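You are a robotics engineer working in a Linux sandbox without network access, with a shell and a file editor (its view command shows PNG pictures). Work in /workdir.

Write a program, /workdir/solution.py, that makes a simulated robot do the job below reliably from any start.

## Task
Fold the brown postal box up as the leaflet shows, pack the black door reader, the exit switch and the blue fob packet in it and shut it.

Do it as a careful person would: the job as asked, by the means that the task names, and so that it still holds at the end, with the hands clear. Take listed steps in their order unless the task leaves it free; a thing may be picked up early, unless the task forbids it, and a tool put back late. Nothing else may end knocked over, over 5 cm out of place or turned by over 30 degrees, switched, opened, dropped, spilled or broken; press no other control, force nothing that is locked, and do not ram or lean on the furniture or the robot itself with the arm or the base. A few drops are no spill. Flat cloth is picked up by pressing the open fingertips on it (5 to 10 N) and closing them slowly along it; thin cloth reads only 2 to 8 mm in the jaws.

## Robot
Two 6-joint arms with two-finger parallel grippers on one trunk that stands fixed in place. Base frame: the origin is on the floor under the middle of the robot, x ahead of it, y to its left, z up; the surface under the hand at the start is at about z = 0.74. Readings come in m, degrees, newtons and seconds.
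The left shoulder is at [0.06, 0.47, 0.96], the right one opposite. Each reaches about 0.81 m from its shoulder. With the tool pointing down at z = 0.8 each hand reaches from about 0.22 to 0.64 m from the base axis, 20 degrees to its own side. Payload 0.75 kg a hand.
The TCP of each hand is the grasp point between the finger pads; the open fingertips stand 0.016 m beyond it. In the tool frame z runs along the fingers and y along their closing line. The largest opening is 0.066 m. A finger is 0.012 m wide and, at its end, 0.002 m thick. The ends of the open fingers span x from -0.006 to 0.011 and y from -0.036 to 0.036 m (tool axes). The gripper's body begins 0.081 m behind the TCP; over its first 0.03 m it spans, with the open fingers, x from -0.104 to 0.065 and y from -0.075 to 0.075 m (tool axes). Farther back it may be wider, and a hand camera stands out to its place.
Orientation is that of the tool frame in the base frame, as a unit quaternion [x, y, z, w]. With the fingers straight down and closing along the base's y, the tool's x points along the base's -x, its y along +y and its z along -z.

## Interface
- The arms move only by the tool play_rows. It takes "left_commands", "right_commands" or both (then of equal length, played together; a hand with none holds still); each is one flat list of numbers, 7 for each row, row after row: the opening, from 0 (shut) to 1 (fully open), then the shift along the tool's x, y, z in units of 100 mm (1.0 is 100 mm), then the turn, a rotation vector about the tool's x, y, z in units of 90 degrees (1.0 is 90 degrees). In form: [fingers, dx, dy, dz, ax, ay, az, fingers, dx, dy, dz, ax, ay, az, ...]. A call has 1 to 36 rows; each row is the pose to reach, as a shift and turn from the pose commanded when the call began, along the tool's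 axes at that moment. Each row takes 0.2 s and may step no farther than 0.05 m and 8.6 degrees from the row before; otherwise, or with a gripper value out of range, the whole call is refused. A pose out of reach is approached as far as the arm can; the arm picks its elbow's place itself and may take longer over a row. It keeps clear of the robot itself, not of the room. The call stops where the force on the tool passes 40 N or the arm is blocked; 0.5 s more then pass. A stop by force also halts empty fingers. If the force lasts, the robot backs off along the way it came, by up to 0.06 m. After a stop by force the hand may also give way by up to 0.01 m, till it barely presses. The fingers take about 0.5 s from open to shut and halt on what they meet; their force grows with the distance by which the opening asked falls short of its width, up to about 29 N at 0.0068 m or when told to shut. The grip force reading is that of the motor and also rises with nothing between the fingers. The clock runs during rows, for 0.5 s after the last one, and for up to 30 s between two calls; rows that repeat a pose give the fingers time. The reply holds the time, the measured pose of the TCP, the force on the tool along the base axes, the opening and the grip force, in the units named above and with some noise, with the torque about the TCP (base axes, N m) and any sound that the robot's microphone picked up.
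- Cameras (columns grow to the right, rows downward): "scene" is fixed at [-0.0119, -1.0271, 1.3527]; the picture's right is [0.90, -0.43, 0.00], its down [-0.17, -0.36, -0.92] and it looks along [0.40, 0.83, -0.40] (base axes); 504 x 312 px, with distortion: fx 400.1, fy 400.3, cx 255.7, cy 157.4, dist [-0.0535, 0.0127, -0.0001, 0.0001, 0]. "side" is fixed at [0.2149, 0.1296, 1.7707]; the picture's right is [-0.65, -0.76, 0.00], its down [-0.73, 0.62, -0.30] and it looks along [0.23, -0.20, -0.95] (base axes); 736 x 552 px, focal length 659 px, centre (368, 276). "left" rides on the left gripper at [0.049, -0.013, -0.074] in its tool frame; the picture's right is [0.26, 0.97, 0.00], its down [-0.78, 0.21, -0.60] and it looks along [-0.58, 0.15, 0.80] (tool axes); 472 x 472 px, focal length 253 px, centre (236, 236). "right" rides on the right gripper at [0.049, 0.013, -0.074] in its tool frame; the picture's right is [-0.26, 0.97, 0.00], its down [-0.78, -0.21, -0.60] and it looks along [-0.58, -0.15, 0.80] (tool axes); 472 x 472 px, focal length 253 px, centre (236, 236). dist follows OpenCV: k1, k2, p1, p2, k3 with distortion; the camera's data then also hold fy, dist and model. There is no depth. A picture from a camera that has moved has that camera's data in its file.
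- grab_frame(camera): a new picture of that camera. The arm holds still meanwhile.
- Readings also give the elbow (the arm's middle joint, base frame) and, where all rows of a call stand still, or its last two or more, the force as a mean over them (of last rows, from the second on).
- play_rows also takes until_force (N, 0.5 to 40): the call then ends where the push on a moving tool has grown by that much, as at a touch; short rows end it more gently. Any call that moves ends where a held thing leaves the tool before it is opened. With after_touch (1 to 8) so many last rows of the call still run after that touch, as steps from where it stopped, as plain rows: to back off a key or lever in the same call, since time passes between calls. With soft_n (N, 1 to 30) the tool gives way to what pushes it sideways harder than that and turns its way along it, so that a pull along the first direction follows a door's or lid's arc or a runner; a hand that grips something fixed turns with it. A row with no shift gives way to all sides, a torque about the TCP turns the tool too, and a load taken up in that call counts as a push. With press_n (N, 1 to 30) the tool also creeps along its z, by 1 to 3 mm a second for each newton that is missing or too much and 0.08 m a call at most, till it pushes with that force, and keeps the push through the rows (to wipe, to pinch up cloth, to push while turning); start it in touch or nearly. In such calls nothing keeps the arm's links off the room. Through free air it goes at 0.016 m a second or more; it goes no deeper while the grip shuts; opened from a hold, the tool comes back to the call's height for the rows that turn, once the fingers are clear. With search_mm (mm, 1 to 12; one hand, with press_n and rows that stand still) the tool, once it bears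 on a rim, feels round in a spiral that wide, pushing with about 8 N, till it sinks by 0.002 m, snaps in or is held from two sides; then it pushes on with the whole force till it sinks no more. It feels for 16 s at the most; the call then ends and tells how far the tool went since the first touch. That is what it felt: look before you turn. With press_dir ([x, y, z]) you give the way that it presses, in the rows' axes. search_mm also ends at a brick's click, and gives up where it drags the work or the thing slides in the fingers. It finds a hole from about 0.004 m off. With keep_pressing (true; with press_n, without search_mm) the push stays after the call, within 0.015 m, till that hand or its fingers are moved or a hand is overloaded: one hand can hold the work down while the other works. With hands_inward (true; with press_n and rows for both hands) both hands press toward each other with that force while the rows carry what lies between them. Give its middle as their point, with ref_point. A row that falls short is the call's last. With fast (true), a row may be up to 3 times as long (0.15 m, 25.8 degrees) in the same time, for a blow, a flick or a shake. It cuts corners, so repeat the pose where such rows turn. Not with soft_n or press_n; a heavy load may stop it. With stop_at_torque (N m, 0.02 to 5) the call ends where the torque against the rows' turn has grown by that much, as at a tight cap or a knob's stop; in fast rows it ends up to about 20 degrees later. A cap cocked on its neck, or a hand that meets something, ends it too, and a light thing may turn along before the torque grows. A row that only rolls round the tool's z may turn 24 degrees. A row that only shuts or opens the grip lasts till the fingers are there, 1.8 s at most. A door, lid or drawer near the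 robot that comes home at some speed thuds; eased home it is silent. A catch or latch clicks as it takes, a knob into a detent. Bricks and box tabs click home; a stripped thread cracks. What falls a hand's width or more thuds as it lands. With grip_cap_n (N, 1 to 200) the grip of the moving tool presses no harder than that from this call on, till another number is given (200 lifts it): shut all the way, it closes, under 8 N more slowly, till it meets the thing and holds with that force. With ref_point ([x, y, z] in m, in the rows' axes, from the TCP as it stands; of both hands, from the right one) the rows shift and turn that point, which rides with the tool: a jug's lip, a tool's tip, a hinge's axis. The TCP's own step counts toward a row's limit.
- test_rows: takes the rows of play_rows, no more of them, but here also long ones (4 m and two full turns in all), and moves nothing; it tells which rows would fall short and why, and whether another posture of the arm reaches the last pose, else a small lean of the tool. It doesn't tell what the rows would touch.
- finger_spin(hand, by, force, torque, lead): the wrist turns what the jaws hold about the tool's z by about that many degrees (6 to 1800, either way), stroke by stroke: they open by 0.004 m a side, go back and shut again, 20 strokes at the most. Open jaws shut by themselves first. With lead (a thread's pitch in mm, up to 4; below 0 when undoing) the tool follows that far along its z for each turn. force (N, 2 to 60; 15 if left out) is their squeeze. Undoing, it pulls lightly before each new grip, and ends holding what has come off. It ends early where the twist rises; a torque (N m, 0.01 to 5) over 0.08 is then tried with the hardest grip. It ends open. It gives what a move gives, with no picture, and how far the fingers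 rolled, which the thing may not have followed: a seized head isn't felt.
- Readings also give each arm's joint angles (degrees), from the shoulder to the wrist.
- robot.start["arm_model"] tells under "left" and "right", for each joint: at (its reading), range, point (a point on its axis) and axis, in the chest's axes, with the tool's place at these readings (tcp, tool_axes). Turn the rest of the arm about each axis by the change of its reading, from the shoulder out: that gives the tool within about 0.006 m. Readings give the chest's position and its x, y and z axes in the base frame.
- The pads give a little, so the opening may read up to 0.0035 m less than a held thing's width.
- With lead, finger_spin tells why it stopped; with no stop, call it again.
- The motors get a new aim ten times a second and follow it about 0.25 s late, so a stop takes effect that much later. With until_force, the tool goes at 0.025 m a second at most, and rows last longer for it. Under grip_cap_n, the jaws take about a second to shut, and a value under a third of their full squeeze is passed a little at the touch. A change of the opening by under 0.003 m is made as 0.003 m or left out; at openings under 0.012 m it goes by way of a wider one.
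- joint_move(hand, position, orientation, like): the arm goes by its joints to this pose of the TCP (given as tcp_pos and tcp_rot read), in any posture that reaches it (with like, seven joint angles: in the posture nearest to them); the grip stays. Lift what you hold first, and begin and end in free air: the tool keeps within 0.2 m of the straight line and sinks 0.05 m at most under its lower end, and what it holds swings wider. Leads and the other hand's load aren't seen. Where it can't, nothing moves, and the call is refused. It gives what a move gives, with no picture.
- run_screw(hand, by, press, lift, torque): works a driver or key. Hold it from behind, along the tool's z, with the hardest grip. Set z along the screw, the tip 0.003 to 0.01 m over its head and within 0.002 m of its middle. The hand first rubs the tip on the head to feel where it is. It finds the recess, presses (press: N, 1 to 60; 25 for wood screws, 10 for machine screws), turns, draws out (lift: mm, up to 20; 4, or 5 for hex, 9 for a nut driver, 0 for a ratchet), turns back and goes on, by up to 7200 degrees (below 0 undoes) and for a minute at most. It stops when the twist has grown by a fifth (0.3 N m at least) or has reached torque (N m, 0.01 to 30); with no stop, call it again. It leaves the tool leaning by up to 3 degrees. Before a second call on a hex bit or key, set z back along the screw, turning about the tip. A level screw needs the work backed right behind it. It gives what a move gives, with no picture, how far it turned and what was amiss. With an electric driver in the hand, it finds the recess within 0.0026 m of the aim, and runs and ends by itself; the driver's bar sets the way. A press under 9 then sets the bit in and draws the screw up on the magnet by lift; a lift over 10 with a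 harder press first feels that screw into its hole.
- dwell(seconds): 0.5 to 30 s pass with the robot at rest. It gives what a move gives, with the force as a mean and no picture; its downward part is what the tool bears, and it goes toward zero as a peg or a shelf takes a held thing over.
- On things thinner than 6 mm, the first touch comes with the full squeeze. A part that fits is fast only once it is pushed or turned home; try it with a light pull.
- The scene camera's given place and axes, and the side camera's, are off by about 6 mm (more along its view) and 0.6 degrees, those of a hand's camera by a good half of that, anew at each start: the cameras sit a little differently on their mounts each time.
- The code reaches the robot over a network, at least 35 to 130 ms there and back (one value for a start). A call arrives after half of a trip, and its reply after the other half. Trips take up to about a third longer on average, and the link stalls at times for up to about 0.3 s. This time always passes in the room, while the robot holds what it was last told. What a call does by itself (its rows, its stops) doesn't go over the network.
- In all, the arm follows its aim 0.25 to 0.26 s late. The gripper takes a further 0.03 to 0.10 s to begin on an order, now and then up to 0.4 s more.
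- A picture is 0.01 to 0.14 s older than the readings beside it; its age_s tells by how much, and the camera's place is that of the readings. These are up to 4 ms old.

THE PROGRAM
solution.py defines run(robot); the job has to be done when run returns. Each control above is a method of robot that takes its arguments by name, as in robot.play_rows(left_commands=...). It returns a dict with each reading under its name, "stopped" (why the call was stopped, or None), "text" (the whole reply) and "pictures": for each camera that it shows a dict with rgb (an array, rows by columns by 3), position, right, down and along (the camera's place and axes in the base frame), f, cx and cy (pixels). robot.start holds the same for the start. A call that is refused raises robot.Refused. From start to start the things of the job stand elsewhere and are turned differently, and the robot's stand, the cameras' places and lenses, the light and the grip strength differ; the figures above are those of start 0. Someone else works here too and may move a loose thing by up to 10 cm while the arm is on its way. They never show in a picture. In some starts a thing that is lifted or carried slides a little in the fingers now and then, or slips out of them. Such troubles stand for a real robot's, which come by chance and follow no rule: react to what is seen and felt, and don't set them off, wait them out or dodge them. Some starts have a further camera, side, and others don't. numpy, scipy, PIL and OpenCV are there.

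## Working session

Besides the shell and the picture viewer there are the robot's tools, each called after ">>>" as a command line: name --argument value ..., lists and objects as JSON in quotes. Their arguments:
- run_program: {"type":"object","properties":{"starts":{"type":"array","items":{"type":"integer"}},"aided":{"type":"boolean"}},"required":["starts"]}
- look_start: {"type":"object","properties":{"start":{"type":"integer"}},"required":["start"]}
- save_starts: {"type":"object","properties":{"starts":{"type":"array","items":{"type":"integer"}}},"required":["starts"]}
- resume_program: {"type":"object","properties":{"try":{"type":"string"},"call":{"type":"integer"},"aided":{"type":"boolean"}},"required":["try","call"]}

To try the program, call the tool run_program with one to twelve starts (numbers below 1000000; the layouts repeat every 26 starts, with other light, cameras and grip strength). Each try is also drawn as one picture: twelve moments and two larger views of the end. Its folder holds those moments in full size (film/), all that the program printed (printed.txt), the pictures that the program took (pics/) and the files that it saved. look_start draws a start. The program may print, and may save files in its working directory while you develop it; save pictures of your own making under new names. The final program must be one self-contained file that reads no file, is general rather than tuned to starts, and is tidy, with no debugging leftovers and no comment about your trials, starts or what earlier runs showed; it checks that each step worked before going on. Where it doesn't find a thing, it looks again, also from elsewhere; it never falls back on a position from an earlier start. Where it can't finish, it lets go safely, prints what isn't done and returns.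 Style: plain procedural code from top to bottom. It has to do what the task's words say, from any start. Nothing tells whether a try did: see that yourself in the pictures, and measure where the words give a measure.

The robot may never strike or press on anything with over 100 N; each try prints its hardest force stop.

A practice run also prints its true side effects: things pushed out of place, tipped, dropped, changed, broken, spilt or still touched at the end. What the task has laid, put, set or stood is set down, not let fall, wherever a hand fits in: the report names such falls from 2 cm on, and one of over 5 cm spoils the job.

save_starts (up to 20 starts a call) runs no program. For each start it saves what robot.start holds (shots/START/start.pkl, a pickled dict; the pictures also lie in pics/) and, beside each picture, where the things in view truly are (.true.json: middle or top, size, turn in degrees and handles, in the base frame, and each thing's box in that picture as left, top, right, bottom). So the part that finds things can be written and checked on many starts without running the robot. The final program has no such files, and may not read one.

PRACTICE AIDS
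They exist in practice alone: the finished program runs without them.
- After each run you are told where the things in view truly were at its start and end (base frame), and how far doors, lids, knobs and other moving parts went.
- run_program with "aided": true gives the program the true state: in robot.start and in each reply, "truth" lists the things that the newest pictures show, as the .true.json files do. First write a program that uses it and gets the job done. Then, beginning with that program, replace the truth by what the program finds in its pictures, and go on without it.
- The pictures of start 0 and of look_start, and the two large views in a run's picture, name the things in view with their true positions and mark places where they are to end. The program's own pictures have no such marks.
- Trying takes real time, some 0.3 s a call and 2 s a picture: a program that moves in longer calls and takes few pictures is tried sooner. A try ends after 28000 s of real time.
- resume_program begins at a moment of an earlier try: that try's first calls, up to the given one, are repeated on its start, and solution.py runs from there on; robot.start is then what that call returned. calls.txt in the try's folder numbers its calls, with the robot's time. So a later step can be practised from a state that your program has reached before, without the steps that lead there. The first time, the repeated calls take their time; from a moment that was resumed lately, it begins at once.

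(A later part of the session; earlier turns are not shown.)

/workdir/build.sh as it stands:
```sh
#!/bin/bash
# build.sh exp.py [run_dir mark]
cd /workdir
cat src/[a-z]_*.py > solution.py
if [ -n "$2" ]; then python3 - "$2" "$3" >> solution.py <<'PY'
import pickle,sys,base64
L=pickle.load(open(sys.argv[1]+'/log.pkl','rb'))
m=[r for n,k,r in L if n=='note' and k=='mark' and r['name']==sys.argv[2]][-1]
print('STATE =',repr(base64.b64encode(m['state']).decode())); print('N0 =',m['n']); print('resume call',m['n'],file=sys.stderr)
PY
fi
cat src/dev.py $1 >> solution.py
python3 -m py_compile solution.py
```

```bash
cd /workdir; ls; wc -l src/*; cat go.sh
```

```text
__pycache__
aid.py
all.py
an1.py
an2.py
an3.py
an4.py
an5.py
an6.py
an7.py
an8.py
base.py
build.sh
cal.py
clear.py
clear2.py
dev.py
drag.py
dry.py
e1.py
e10.py
e11.py
e12.py
e13.py
e14.py
e15.py
e16.py
e17.py
e18.py
e19.py
e2.py
e20.py
e21.py
e22.py
e23.py
e24.py
e25.py
e26.py
e27.py
e28.py
e29.py
e3.py
e30.py
e31.py
e32.py
e33.py
e4.py
e5.py
e6.py
e7.py
e8.py
e9.py
ed.py
eg.py
ev.py
fit0.py
go.sh
kin0.py
layouts.pkl
lib.py
mv0.py
old
pics
roll2.py
runs
shots
solution.py
span.py
src
srch.py
start0
tr.py
vis.py
vw.py
x1.py
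x2.py
   82 src/a_base.py
   49 src/b_arm.py
  152 src/c_move.py
  151 src/d_see.py
  109 src/dev.py
   49 src/e_box.py
  157 src/f_find.py
  370 src/g_moves.py
  315 src/h_steps.py
 1434 total
#!/bin/bash
# go.sh exp.py [run mark]
./build.sh $1 $2 $3; date
```

```bash
cd /workdir; cat src/a_base.py src/b_arm.py src/c_move.py
```

```text
import re
from types import SimpleNamespace

import cv2
import numpy as np
from scipy.spatial.transform import Rotation

HANDS = ('left', 'right')
JOINTS = [0, 1, 3, 4, 5, 6]
DOWN = np.diag([-1.0, 1.0, -1.0])
MM = 0.001
TABLE = 0.74
CARD = 3 * MM
JAWS = 0.066

job = SimpleNamespace(carrying=False)
arms = {}


class Trouble(Exception):
    """A step of the job could not be done."""


# ---------------------------------------------------------------- geometry

def turn(vector):
    return cv2.Rodrigues(np.array(vector, float))[0]


def rotvec(R):
    return Rotation.from_matrix(R).as_rotvec()


def rot(axis, degrees):
    return turn(np.eye(3)['xyz'.index(axis)] * np.radians(degrees))


def frame(p=(0, 0, 0), R=np.eye(3)):
    T = np.eye(4)
    T[:3, :3], T[:3, 3] = R, p
    return T


def inv(T):
    return frame(-T[:3, :3].T @ T[:3, 3], T[:3, :3].T)


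def apply(T, points):
    return np.asarray(points, float) @ T[:3, :3].T + T[:3, 3]


def nudge(twist):
    return frame(twist[:3], turn(twist[3:]))


def twist_of(T):
    return np.r_[T[:3, 3], rotvec(T[:3, :3])]


def hinge(point, axis, radians):
    R = turn(np.asarray(axis, float) * radians)
    return frame(point - R @ point, R)


def blend(A, B, share):
    R = A[:3, :3] @ turn(share * rotvec(A[:3, :3].T @ B[:3, :3]))
    return frame(A[:3, 3] + share * (B[:3, 3] - A[:3, 3]), R)


def unit(v):
    v = np.asarray(v, float)
    return v / np.linalg.norm(v, axis=-1, keepdims=True)


def squared_up(R):
    u, _, v = np.linalg.svd(R)
    return u @ v


def cross(a, b):
    return a[..., [1, 2, 0]] * b[..., [2, 0, 1]] - a[..., [2, 0, 1]] * b[..., [1, 2, 0]]


# ---------------------------------------------------------------- arms

def set_up_arms(start):
    for hand in HANDS:
        model, chest = start['arm_model'][hand], np.array(start['chest position'])
        arms[hand] = SimpleNamespace(
            at=np.radians(model['at'])[JOINTS], limits=np.radians(model['range'])[JOINTS],
            points=np.array(model['point'])[JOINTS] + chest, axes=unit(np.array(model['axis'])[JOINTS]),
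            tool=frame(model['tcp'] + chest, squared_up(np.transpose(model['tool_axes']))),
            offsets=np.zeros(6), mount=np.zeros(6), grip=start[hand + '_grip_width'] / JAWS, bias=np.zeros(6),
            astray=False)
    take_readings(start)
    for arm in arms.values():
        aim_at_reading(arm)


def forward(arm, q):
    """Tool pose and Jacobian at these joint angles."""
    T, points, axes = np.eye(4), np.empty((6, 3)), np.empty((6, 3))
    for j in range(6):
        points[j], axes[j] = apply(T, arm.points[j]), T[:3, :3] @ arm.axes[j]
        T = T @ hinge(arm.points[j], arm.axes[j], q[j] - arm.at[j])
    T = T @ arm.tool
    return T, np.vstack([cross(axes, T[:3, 3] - points).T, axes.T])


def solve(arm, T, q):
    """Joint angles near q that give the pose T, and the error that is left."""
    for _ in range(25):
        reached, J = forward(arm, q)
        error = np.r_[T[:3, 3] - reached[:3, 3], rotvec(T[:3, :3] @ reached[:3, :3].T)]
        if np.abs(error).max() < 2e-5:
            break
        step = np.linalg.solve(J.T @ J + 1e-6 * np.eye(6), J.T @ error)
        q = q + step * min(1, 0.4 / np.abs(step).max())
    return q, np.abs(error).max()


def take_readings(reply):
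    job.reply = reply
    for hand, arm in arms.items():
        arm.read = frame(reply[hand + '_tcp_pos'], Rotation.from_quat(reply[hand + '_tcp_rot']).as_matrix())
        arm.q = np.radians(reply[hand + '_joint angles'])[JOINTS]
        reached, J = forward(arm, arm.q)
        arm.q[:3] += np.linalg.solve(J[:3, :3], arm.read[:3, 3] - reached[:3, 3])
        arm.pose = forward(arm, arm.q + arm.offsets)[0]
        arm.width = reply[hand + '_grip_width']
        arm.force = np.array(reply[hand + '_wrist_force'])

DEADBAND = np.radians([0.33, 0.6, 0.35, 0.12, 0.12, 0.12])
STIFFNESS = np.array([62.0, 180.0, 220.0, 60.0, 100.0, 15.0])


def command_for(arm, q, push):
    """The joint command that brings a soft joint with friction to q while the tool pushes with a force."""
    moving = np.abs(q - arm.turned_at) > np.radians(0.08)
    arm.heading = np.where(moving, np.sign(q - arm.turned_at), arm.heading)
    arm.turned_at = np.where(moving, q, arm.turned_at)
    load = forward(arm, q)[1].T @ push / STIFFNESS if np.any(push) else 0
    return np.clip(q + arm.bias + DEADBAND * arm.heading + load, arm.limits[:, 0] + 0.01, arm.limits[:, 1] - 0.01)


def way(T=None, grip=None, push=None):
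    """A waypoint: true tool pose, opening in m and the force to push with. What is left out stays."""
    return SimpleNamespace(T=T, grip=grip, push=None if push is None else np.r_[push, 0, 0, 0][:6])


def plan_rows(paths, step):
    rows = {hand: [] for hand in paths}
    for i in range(max(len(path) for path in paths.values())):
        legs, count = {}, 1
        for hand, path in paths.items():
            arm, goal = arms[hand], path[min(i, len(path) - 1)]
            legs[hand] = [(arm.aim, arm.aim if goal.T is None else goal.T),
                          (arm.grip, arm.grip if goal.grip is None else goal.grip / JAWS),
                          (arm.push, arm.push if goal.push is None else np.array(goal.push, float))]
            change = twist_of(inv(arm.aim) @ legs[hand][0][1])
            count = max(count, np.linalg.norm(change[:3]) / step,
                        np.degrees(np.linalg.norm(change[3:])) / min(6, step * 600),
                        np.linalg.norm(arm.push - legs[hand][2][1]) / 3)
        count = int(np.ceil(count - 1e-6))
        for hand, (poses, grips, pushes) in legs.items():
            arm = arms[hand]
            for share in np.arange(1, count + 1) / count:
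                arm.aim = blend(*poses, share)
                arm.grip = grips[0] + share * (grips[1] - grips[0])
                arm.push = pushes[0] + share * (pushes[1] - pushes[0])
                q, error = solve(arm, arm.aim, arm.aim_q + arm.offsets)
                if error > 1e-3:
                    raise Trouble(f'the {hand} hand cannot reach {arm.aim[:3, 3].round(3)}')
                arm.aim_q = q - arm.offsets
                rows[hand].append((forward(arm, command_for(arm, arm.aim_q, arm.push))[0], arm.grip))
    return rows


def send(rows, **options):
    """Plays rows of (commanded pose, opening), split so that they keep within the limits of a call."""
    fine = {hand: [] for hand in rows}
    last = {hand: arms[hand].sent for hand in rows}
    for i in range(len(next(iter(rows.values())))):
        changes = [twist_of(inv(last[hand]) @ rows[hand][i][0]) for hand in rows]
        count = 1 + int(max(max(np.linalg.norm(c[:3]) / 0.045, np.linalg.norm(c[3:]) / 0.135) for c in changes))
        for hand in rows:
            T, grip = rows[hand][i]
            fine[hand] += [(blend(last[hand], T, (k + 1) / count), grip) for k in range(count)]
            last[hand] = T
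    while next(iter(fine.values())):
        count = min(36, len(next(iter(fine.values()))))
        for hand in fine:
            turns = [np.linalg.norm(twist_of(inv(arms[hand].sent) @ T)[3:]) for T, _ in fine[hand][:count]]
            count = next((k for k, angle in enumerate(turns) if angle > 2), count)
        commands = {}
        for hand in fine:
            flat, back = [], inv(arms[hand].sent)
            for T, grip in fine[hand][:count]:
                change = twist_of(back @ T)
                flat += [np.clip(grip, 0, 1), *change[:3] * 10, *change[3:] / (np.pi / 2)]
            commands[hand + '_commands'] = [float(v) for v in flat]
            arms[hand].sent = T
        take_readings(job.robot.play_rows(**commands, **options))
        for hand, arm in arms.items():
            arm.astray |= f'{hand} hand out of reach' in job.reply['text']
        stop = job.reply['stopped'] or ''
        if 'left the tool' in stop and not job.carrying:
            row = int(re.search(r'row (\d+)', stop)[1])
            return carry_on({hand: steps[min(row, len(steps) - 1):] for hand, steps in fine.items()}, options)
        if stop:
            reply = job.reply
            for hand in fine:
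                aim_at_reading(arms[hand])
            if any(np.any(arm.push) for arm in arms.values()):
                carry_on({hand: [(arms[hand].sent, arms[hand].grip)] for hand in fine}, {})
            job.reply = reply
            return
        fine = {hand: steps[count:] for hand, steps in fine.items()}


def carry_on(rows, options):
    """A stop sets both arms' commands to where they stand. This goes on, and gives the idle arm its push back."""
    count = len(next(iter(rows.values())))
    rows = {hand: rows.get(hand, [(arm.sent, arm.grip)] * count) for hand, arm in arms.items()}
    for arm in arms.values():
        arm.sent = arm.read
    send(rows, **options)


def aim_at_reading(arm):
    arm.sent, arm.aim, arm.aim_q, arm.turned_at = arm.read, arm.pose, arm.q.copy(), arm.q.copy()
    arm.heading, arm.push = np.zeros(6), np.zeros(6)


def reset_command(hand):
    """In free air: sets the arm's command anew, after the robot has cut one short."""
    arm, T = arms[hand], arms[hand].read
    take_readings(job.robot.joint_move(hand=hand, position=T[:3, 3].tolist(), like=job.reply[hand + '_joint angles'],
                                       orientation=Rotation.from_matrix(T[:3, :3]).as_quat().tolist()))
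    aim_at_reading(arm)
    arm.sent, arm.astray, arm.bias = T, False, np.zeros(6)


def move(step=0.03, rest=0, options=None, **paths):
    """Moves one hand or both through their waypoints, in step."""
    paths = {hand: path if isinstance(path, list) else [path] for hand, path in paths.items()}
    rows = plan_rows(paths, step)
    send({hand: steps + steps[-1:] * rest for hand, steps in rows.items()}, **(options or {}))


def miss(hand):
    arm = arms[hand]
    return np.r_[arm.aim[:3, 3] - arm.pose[:3, 3], rotvec(arm.aim[:3, :3] @ arm.pose[:3, :3].T)]


def learn(hand, gain=0.7, free=()):
    """Takes the hand's miss into its joint bias, except along the directions left free."""
    arm, error = arms[hand], miss(hand)
    for direction in free:
        error[:3] -= unit(direction) * (error[:3] @ unit(direction))
    J = forward(arm, arm.q + arm.offsets)[1]
    change = np.linalg.solve(J.T @ J + 1e-5 * np.eye(6), J.T @ error)
    arm.bias = np.clip(arm.bias + gain * change, -0.1, 0.1)
    arm.heading = np.where(np.abs(change) > np.radians(0.1), np.sign(change), arm.heading)
    return np.linalg.norm(error[:3]) + 0.03 * np.linalg.norm(error[3:])


def settle(*hands, within=1.3 * MM, tries=4, free=()):
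    """Corrects the command until the hands stand where they are meant to."""
    for _ in range(tries):
        off = []
        for hand in hands:
            arm = arms[hand]
            before = arm.bias, arm.heading
            if learn(hand, free=free) > within:
                off.append(hand)
            else:
                arm.bias, arm.heading = before
        if not off:
            return True
        move(**{hand: way() for hand in off})
    return False
```

```bash
cd /workdir; cat src/d_see.py src/e_box.py src/f_find.py
```

```text
# ---------------------------------------------------------------- pictures

TABLE_GREEN = np.array([0.79, 1.0, 0.8], np.float32)


def shot_of(picture, hand=None):
    """A picture, white-balanced on the table and NaN on the hands, with what tells where its camera truly was."""
    rgb = picture['rgb'].astype(np.float32)
    red, green, blue = rgb[::3, ::3].reshape(-1, 3).T
    table = (green > 1.1 * red) & (green > 1.05 * blue) & (green > 70)
    gain = TABLE_GREEN / np.median([red[table], green[table], blue[table]], 1) if table.sum() > 200 else 1 / 140
    axes = squared_up(np.transpose([picture['right'], picture['down'], picture['along']]))
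    rgb = cv2.GaussianBlur(rgb * gain, (0, 0), 0.7)
    shot = SimpleNamespace(rgb=rgb, light=rgb.max(2), hand=hand, f=picture['f'],
                           centre=np.array([picture['cx'], picture['cy']]), given=frame(picture['position'], axes))
    if hand:
        arm = arms[hand]
        shot.q, shot.width = arm.q.copy(), arm.width
        shot.on_tool = inv(forward(arm, arm.q)[0]) @ shot.given
        back = inv(camera_of(shot))
        hands = [(back @ T, body) for name, each in arms.items() for T, body in hand_solids(each, name != hand)]
        shot.rgb[cv2.dilate(silhouette(shot, hands, 1), np.ones((13, 13))) > 0] = np.nan
    return shot


def look(camera):
    picture = job.robot.grab_frame(camera=camera)['pictures'][camera]
    return shot_of(picture, camera if camera in HANDS else None)


def camera_of(shot):
    if not shot.hand:
        return shot.given
    arm = arms[shot.hand]
    return forward(arm, shot.q + arm.offsets)[0] @ shot.on_tool @ nudge(arm.mount)


def pixels(shot, points):
    """Pixel places of points given in the camera's axes."""
    return shot.centre + shot.f * points[..., :2] / np.maximum(points[..., 2:], 1e-3)


def sample(image, places):
    """The image's values at these pixel places; NaN outside it."""
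    flat = np.clip(places - 0.5, -9, 9999).astype(np.float32).reshape(-1, 2)
    grid = np.vstack([flat, np.zeros((-len(flat) % 512 + 512, 2), np.float32)]).reshape(-1, 512, 2)
    values = cv2.remap(image, grid[..., 0], grid[..., 1], cv2.INTER_LINEAR, borderValue=np.nan)
    return values.ravel()[:len(flat)].reshape(places.shape[:-1])


def redness(shot):
    """About 0.1 on card, 0 on grey things and -0.12 on the table."""
    red, green = shot.rgb[..., 0], shot.rgb[..., 1]
    return (red - green) / (red + green + 0.1)


# ---------------------------------------------------------------- fitting solids to pictures

def solid(corners, edges, spacing=4):
    """A convex solid (mm): its corners, and points along its edges, each with a neighbour on the same edge."""
    corners, pairs = np.array(corners, float), []
    for a, b in corners[np.array(edges)]:
        length = np.linalg.norm(b - a)
        for s in np.linspace(2.5, length - 2.5, int(length / spacing) * (length > 10)):
            pairs.append([a + (b - a) * s / length, a + (b - a) * (s + 1) / length])
    return SimpleNamespace(corners=corners * MM, points=np.array(pairs) * MM)


def slab(outline, thickness):
    n = len(outline)
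    edges = [(i + k, (i + 1) % n + k) for i in range(n) for k in (0, n)] + [(i, i + n) for i in range(n)]
    return solid([(x, y, z) for z in (0, thickness) for x, y in outline], edges)


def silhouette(shot, solids, scale):
    """A mask of the (pose in the camera's axes, solid) pairs, at this scale of the picture."""
    mask = np.zeros((np.array(shot.rgb.shape[:2]) * scale).astype(int), np.float32)
    for T, body in solids:
        corners = apply(T, body.corners)
        ahead, behind = corners[corners[:, 2] > 0.02], corners[corners[:, 2] <= 0.02]
        if len(ahead):
            share = (ahead[:, None, 2:] - 0.02) / (ahead[:, None, 2:] - behind[:, 2:])
            corners = np.vstack([ahead, *(ahead[:, None] + share * (behind - ahead[:, None]))])
            hull = cv2.convexHull(((pixels(shot, corners) * scale - 0.5) * 16).astype(np.int32))
            cv2.fillConvexPoly(mask, hull, 1, shift=4)
    return mask


def edge_pixels(shot, solids):
    return pixels(shot, np.vstack([apply(T, body.points) for T, body in solids]))


def outline_of(shot, solids, reach):
    """Which edge points lie on the silhouette's rim, with their pixel places and outward normals."""
    mask, pairs = silhouette(shot, solids, 2), edge_pixels(shot, solids)
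    at, normal = pairs[:, 0], unit((pairs[:, 1] - pairs[:, 0])[:, ::-1] * [1, -1] + 1e-9)
    normal *= np.where(sample(mask, 2 * (at + 1.5 * normal)) < 0.5, 1, -1)[:, None]
    covered = [sample(mask, 2 * (at + d * normal)) for d in (-1.5, 0.9, 2 + reach / 2, 2 + reach)]
    rim = np.flatnonzero((covered[0] > 0.5) & (covered[1] < 0.5) & ~(covered[2] > 0.5) & ~(covered[3] > 0.5))
    return rim, at[rim], normal[rim]


def find_steps(image, at, normal, reach):
    """Along each normal, the offset at which the image falls most, and by how much."""
    steps = np.arange(-reach - 1.5, reach + 1.6, 0.5)
    values = sample(image, at[:, None] + steps[None, :, None] * normal[:, None])
    fall, steps = np.nan_to_num(values[:, :-4] - values[:, 4:]), steps[2:-2]
    best = 1 + np.argmax((fall * (1 - 0.3 * np.abs(steps) / reach))[:, 1:-1], 1)
    a, b, c = (fall[np.arange(len(best)), best + k] for k in (-1, 0, 1))
    offset = steps[best] + 0.5 * np.clip(0.5 * (a - c) / np.minimum(a - 2 * b + c, -1e-9), -1, 1)
    return offset, np.where((a > 0) & (c > 0), b, 0)


def fit_edges(views, values, spread, reaches, least):
    """Moves the solids' rims onto the steps in the pictures. A view is (shot, image, solids for the values).
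    Gives the values, their information matrix and the number of edge points that fit."""
    first, spread = values, np.array(spread, float)
    for reach in reaches:
        rates, offsets, scale = [], [], 0.5 + reach / 8
        for shot, image, solids_at in views:
            rim, at, normal = outline_of(shot, solids_at(values), reach)
            offset, strength = find_steps(image, at, normal, reach)
            moved = [edge_pixels(shot, solids_at(values + step))[rim, 0] for step in np.diag(spread) / 100]
            rates.append(100 * ((moved - at) * normal).sum(2).T[strength > least] / scale)
            offsets.append(offset[strength > least] / scale)
        J, offset, step = np.vstack(rates), np.concatenate(offsets), np.zeros(len(values))
        for share in (4, 2, 1.5, 1, 1, 1):
            weight = 1 / (1 + ((offset - J @ step) / share) ** 2) ** 2
            information = (J.T * weight) @ J
            step = np.linalg.solve(information + np.eye(len(values)), (J.T * weight) @ offset + (first - values) / spread)
        values = values + step * spread
    return values, information / np.outer(spread, spread), int((weight > 0.3).sum())


def fit_area(views, values, scans):
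    """Moves the solids so that they cover the most of the pictures' likeness, one value at a time.
    A scan is (which value, the changes to try, the cost of a unit of change)."""
    small = [cv2.resize(np.nan_to_num(image), None, fx=0.5, fy=0.5, interpolation=cv2.INTER_AREA) for _, image, _ in views]
    for index, changes, cost in scans:
        trials = values + np.outer(changes, np.eye(len(values))[index])
        scores = [sum((silhouette(shot, solids_at(trial), 0.5) * image).sum()
                      for (shot, _, solids_at), image in zip(views, small)) for trial in trials]
        values = trials[np.argmax(scores - cost * np.abs(changes))]
    return values


def place_scans(*steps):
    """Scans for x, y and turn, from coarse to fine steps (mm)."""
    return [(i, np.arange(-3, 4) * step * MM * (5 if i == 2 else 1), 1) for step in steps for i in range(3)]


# ---------------------------------------------------------------- the box (mm on the flat blank)
# The box's frame lies under the middle of its base, with the front wall toward +y and the lid toward -y.

X, Y, Z = np.eye(3)


def both_halves(half):
    return half + [(-x, y) for x, y in half[::-1]]


PANELS = {  # panel: parent, middle of its crease, direction in which it reaches out, outline
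    'base': (None, (0, 0), Z, both_halves([(91.5, 81.5), (91.5, -81.5)])),
    'front wall': ('base', (0, 81.5), Y, both_halves([(92.5, 129), (92.5, 81.5)])),
    'wall top': ('front wall', (0, 129), Y, both_halves([(88.5, 136), (88.5, 129)])),
    'inner wall': ('wall top', (0, 136), Y, both_halves([(35, 186), (65, 186), (67, 183), (86, 183), (88.5, 136)])),
    'back wall': ('base', (0, -81.5), -Y, both_halves([(91, -81.5), (91, -130)])),
    'lid': ('back wall', (0, -130), -Y, both_halves([(87, -130), (87, -283)])),
    'lid flap': ('lid', (0, -283), -Y, both_halves([(82, -283), (71, -322)]))}
for side, s in (('far', 1), ('near', -1)):
    for name, parent, middle, out, outline in (
            ('side', 'base', (91.5, 0), s * X, [(91.5, 78.5), (139.5, 78.5), (139.5, -78.5), (91.5, -78.5)]),
            ('front ear', side + ' side', (116.5, 78.5), Y, [(94.4, 78.5), (94.4, 138.5), (127, 138.5), (138, 118), (138, 78.5)]),
            ('back ear', side + ' side', (116.5, -78.5), -Y, [(94.4, -78.5), (94.4, -133.5), (127, -133.5), (138, -113), (138, -78.5)]),
            ('wing', 'lid', (87, -208), s * X, [(87, -135), (98, -139), (110, -150), (120, -165), (127.5, -180), (127.5, -260.5), (87, -275)])):
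        PANELS[f'{side} {name}'] = (parent, (s * middle[0], middle[1]), out, [(s * x, y) for x, y in outline])
SLABS = {panel: slab(outline, 3) for panel, (_, _, _, outline) in PANELS.items()}


def folded(angles):
    """For each panel, what takes its points from the flat blank to where these fold angles (degrees) put them."""
    poses = {None: np.eye(4)}
    for panel, (parent, middle, out, _) in PANELS.items():
        poses[panel] = poses[parent] @ hinge(np.array([*middle, 1.5]) * MM, cross(out, Z), np.radians(angles.get(panel, 0)))
    return poses


def box_solids(T, angles):
    poses = folded(angles)
    return [(T @ poses[panel], body) for panel, body in SLABS.items()]


def standing(x, y, yaw, z=TABLE):
    return frame([x, y, z], turn([0, 0, yaw]))


def place_of(T):
    return np.array([T[0, 3], T[1, 3], np.arctan2(T[1, 0], T[0, 0])])


# ---------------------------------------------------------------- finding the hands, the box and the goods

def finger(mirror, length):
    tips = np.array([[8.1, 0.8, 18.4], [-1.9, 0.45, 17.4]])
    ridges = np.array([[0.21, 0.42, -1], [-0.35, 0.09, -1], [0.21, 0.09, -1], [-0.35, 0.42, -1]])
    corners = np.vstack([tips, np.vstack([tips, tips]) + length * ridges])
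    return solid(corners * [1, mirror, 1], [(0, 1), (0, 2), (1, 3)], 1.5)


TIPS, FINGERS = ({mirror: finger(mirror, length) for mirror in (1, -1)} for length in (25, 75))
PALM = slab(both_halves([(100, 75), (100, -75)]), -220)


def hand_solids(arm, whole):
    fingers = [(arm.pose @ frame([0, mirror * arm.width / 2, 0]), body) for mirror, body in FINGERS.items()]
    return fingers + [(arm.pose @ frame([-0.015, 0, -0.05]), PALM)] * whole


def sight_fingers(shot):
    """Where the camera sits on the tool, by the open fingertips in its picture."""
    def solids_at(mount):
        return [(inv(shot.on_tool @ nudge(mount)) @ frame([0, mirror * shot.width / 2, 0]), body) for mirror, body in TIPS.items()]

    view = shot, -np.minimum(shot.light, 1.1), solids_at
    return fit_edges([view], arms[shot.hand].mount, [0.004] * 3 + [0.007] * 3, (20, 12, 6, 3, 2), 0.15)


def sight_blank(shot, reaches):
    """Where the camera stands in the flat blank's frame."""
    camera = inv(job.box) @ camera_of(shot)
    view = shot, redness(shot), lambda twist: box_solids(inv(camera @ nudge(twist)), {})
    twist, information, count = fit_edges([view], np.zeros(6), np.repeat([0.001, 0.004], 3) * reaches[0], reaches, 0.04)
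    return camera @ nudge(twist), information, count


def root_of(information, noise):
    """Square root of an information matrix after this much more noise."""
    blurred = np.linalg.solve(np.eye(6) + information @ np.diag(np.repeat(noise, 3) ** 2), information)
    values, vectors = np.linalg.eigh((blurred + blurred.T) / 2)
    return (vectors * np.sqrt(np.maximum(values, 0))).T


def fit_arms(sights, mounts):
    """Fits the joints' zero errors, the hand cameras' mounts and the blank's place to all sights of it."""
    spread = np.tile([0.02, 0.015, 0.015, 0.04, 0.04, 0.05] + [0.003] * 3 + [0.005] * 3, 2)

    def errors(values):
        job.box = standing(*values[24:])
        for arm, part in zip(arms.values(), values[:24].reshape(2, 12)):
            arm.offsets, arm.mount = part[:6], part[6:]
        parts = [root @ twist_of(inv(job.box @ camera) @ camera_of(shot)) for shot, camera, root in sights]
        parts += [root @ (arms[hand].mount - mount) for hand, mount, root in mounts]
        return np.concatenate([values[:24] / spread, *parts])

    values = np.concatenate([np.r_[arm.offsets, arm.mount] for arm in arms.values()] + [place_of(job.box)])
    for _ in range(3):
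        error = errors(values)
        J = np.transpose([(errors(values + step) - error) / 1e-6 for step in 1e-6 * np.eye(27)])
        weight = np.r_[np.ones(24), 1 / (1 + (error[24:] / max(3, 3 * np.median(np.abs(error[24:])))) ** 2)]
        values = values - np.linalg.solve((J.T * weight) @ J + np.eye(27), (J.T * weight) @ error)
    error = errors(values)
    take_readings(job.reply)
    for arm in arms.values():
        arm.aim = forward(arm, arm.aim_q + arm.offsets)[0]
    return np.sqrt(np.mean(error[24:] ** 2))


def card_likeness(shot):
    likeness = np.clip((redness(shot) - 0.05) / 0.03, -1, 1)
    return cv2.dilate(np.nan_to_num(likeness, nan=-1), np.ones((3, 3))) + 0 * likeness


def fit_box(shots, expected, steps):
    """Fits the box's place and fold angles to pictures; panels with an expected angle are sought at any angle.
    Gives the place, the angles and whether they agree with the pictures."""
    angles = {**job.angles, **expected}
    panels = [panel for panel in PANELS if panel in expected or abs(angles.get(panel, 0)) > 4]

    def views(image_of):
        return [(shot, image_of(shot), lambda values, back=inv(camera_of(shot)): box_solids(
            back @ standing(*values[:3]), {**angles, **dict(zip(panels, values[3:]))})) for shot in shots]

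    values = np.r_[place_of(job.box), [angles[panel] for panel in panels]]
    swings = [(3 + panels.index(panel), np.arange(-130, 71, 5), 1) for panel in expected]
    values = fit_area(views(card_likeness), values, place_scans(*steps) + swings + place_scans(2))
    spread = [0.003, 0.003, 0.02] + [3 if panel in expected else 0.4 for panel in panels]
    values = fit_edges(views(redness), values, spread, (6, 4, 3, 2), 0.04)[0]
    falls = []
    for shot, image, solids_at in views(redness):
        _, at, normal = outline_of(shot, solids_at(values), 4)
        falls += list(sample(image, at - 4 * normal) - sample(image, at + 4 * normal))
    seen, right = np.isfinite(falls).sum(), (np.array(falls) > 0.05).sum()
    job.quality = right, right / max(seen, 1)
    return standing(*values[:3]), {**angles, **dict(zip(panels, values[3:]))}, right > max(40, 0.72 * seen)


GOODS = {'door reader': (90, 44, 18), 'exit switch': (70, 44, 18), 'fob packet': (70, 45, 17)}
GRID = 2 * MM


def from_above(shot, image, middle, reach):
    """The image laid on the level plane through a point, this far round it, and the places of its cells."""
    steps = np.arange(-reach, reach, GRID)
    cells = middle + np.stack(np.broadcast_arrays(steps[:, None], steps, 0), -1)
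    return sample(image, pixels(shot, apply(inv(camera_of(shot)), cells))), cells


def ramp(values, zero, one):
    return np.clip((values - zero) / (one - zero), 0, 1)


def closed(image, size):
    """The image with its lows filled in where they are at most this many cells wide."""
    return cv2.morphologyEx(np.nan_to_num(image), cv2.MORPH_CLOSE, np.ones((size + 1, size + 1))) + 0 * image


def marks_of(name, red, green, blue):
    """What tells one of the goods: (feature, weight, where on it in mm, the feature's value where unseen)."""
    length, width, _ = GOODS[name]
    tint = (red - green) / (red + green + 0.1)
    grey = ramp(np.abs(tint - 0.01), 0.075, 0.05)

    def out(u, v):
        return np.maximum(np.abs(u) - length / 2, np.abs(v) - width / 2)

    if name == 'exit switch':
        ink = ramp(green / (closed(green, 4) + 0.01), 0.96, 0.8)
        return [(ramp(tint, -0.04, -0.18), 0.7, lambda u, v: ramp(np.hypot(u - 13, v), 13, 10), 0.3),
                (1 - grey, -0.7, lambda u, v: ramp(np.hypot(u - 13, v), 13, 16) * ramp(out(u, v), -1, -4), 0.3),
                (ink * grey, 0.5, lambda u, v: ramp(np.abs(u + 18), 13, 10) * ramp(np.abs(v), 6, 2), 0),
                (ink, -0.8, lambda u, v: ramp(np.abs(v), 6, 9) * ramp(out(u, v), -3, -6) * (u < 0), 0)]
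    colour = grey * ramp(green, 0.85, 0.45) if name == 'door reader' else ramp((blue - red) / (blue + red + 0.1), 0.1, 0.25)
    colour = closed(colour, 6)
    return [(colour, 1, lambda u, v: ramp(out(u, v), 1, -2) * ramp(out(u, v), -12, -8), 0.3),
            (colour, -1, lambda u, v: ramp(out(u, v), 0, 6) * ramp(out(u, v), 12, 10), 0.3)]


def find_good(shot, name, near, within):
    """The pose of one of the goods if it lies at the height of a point and this near to it, else None."""
    face = near + Z * GOODS[name][2] * MM * (1 if name == 'exit switch' else 0.75)
    planes = [from_above(shot, shot.rgb[..., k].copy(), face, within + 0.06) for k in range(3)]
    marks, cells = marks_of(name, *(plane for plane, _ in planes)), planes[0][1]
    yaws, scores = np.radians(np.arange(0, 360 if name == 'exit switch' else 180, 6)), []
    for yaw in yaws:
        u, v = np.tensordot(turn([0, 0, -yaw])[:2, :2], np.mgrid[-33:34, -33:34] * GRID / MM, 1)
        scores.append(sum(weight * cv2.filter2D(np.nan_to_num(feature, nan=unseen), -1, where(u, v) / where(u, v).sum())
                          for feature, weight, where, unseen in marks))
    scores = np.array(scores) * (np.abs(cells - face).max(2) < within)
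    best = np.unravel_index(scores.argmax(), scores.shape)
    job.quality = scores[best], 0
    if scores[best] < 0.5:
        return None
    weights = np.maximum(scores - scores[best] + 0.04, 0) * (np.linalg.norm(cells - cells[best[1:]], axis=2) < 0.02)
    x, y, _ = np.tensordot(weights.sum(0), cells) / weights.sum()
    return standing(x, y, np.angle(weights.sum((1, 2)) @ np.exp(2j * yaws)) / 2, near[2])
```

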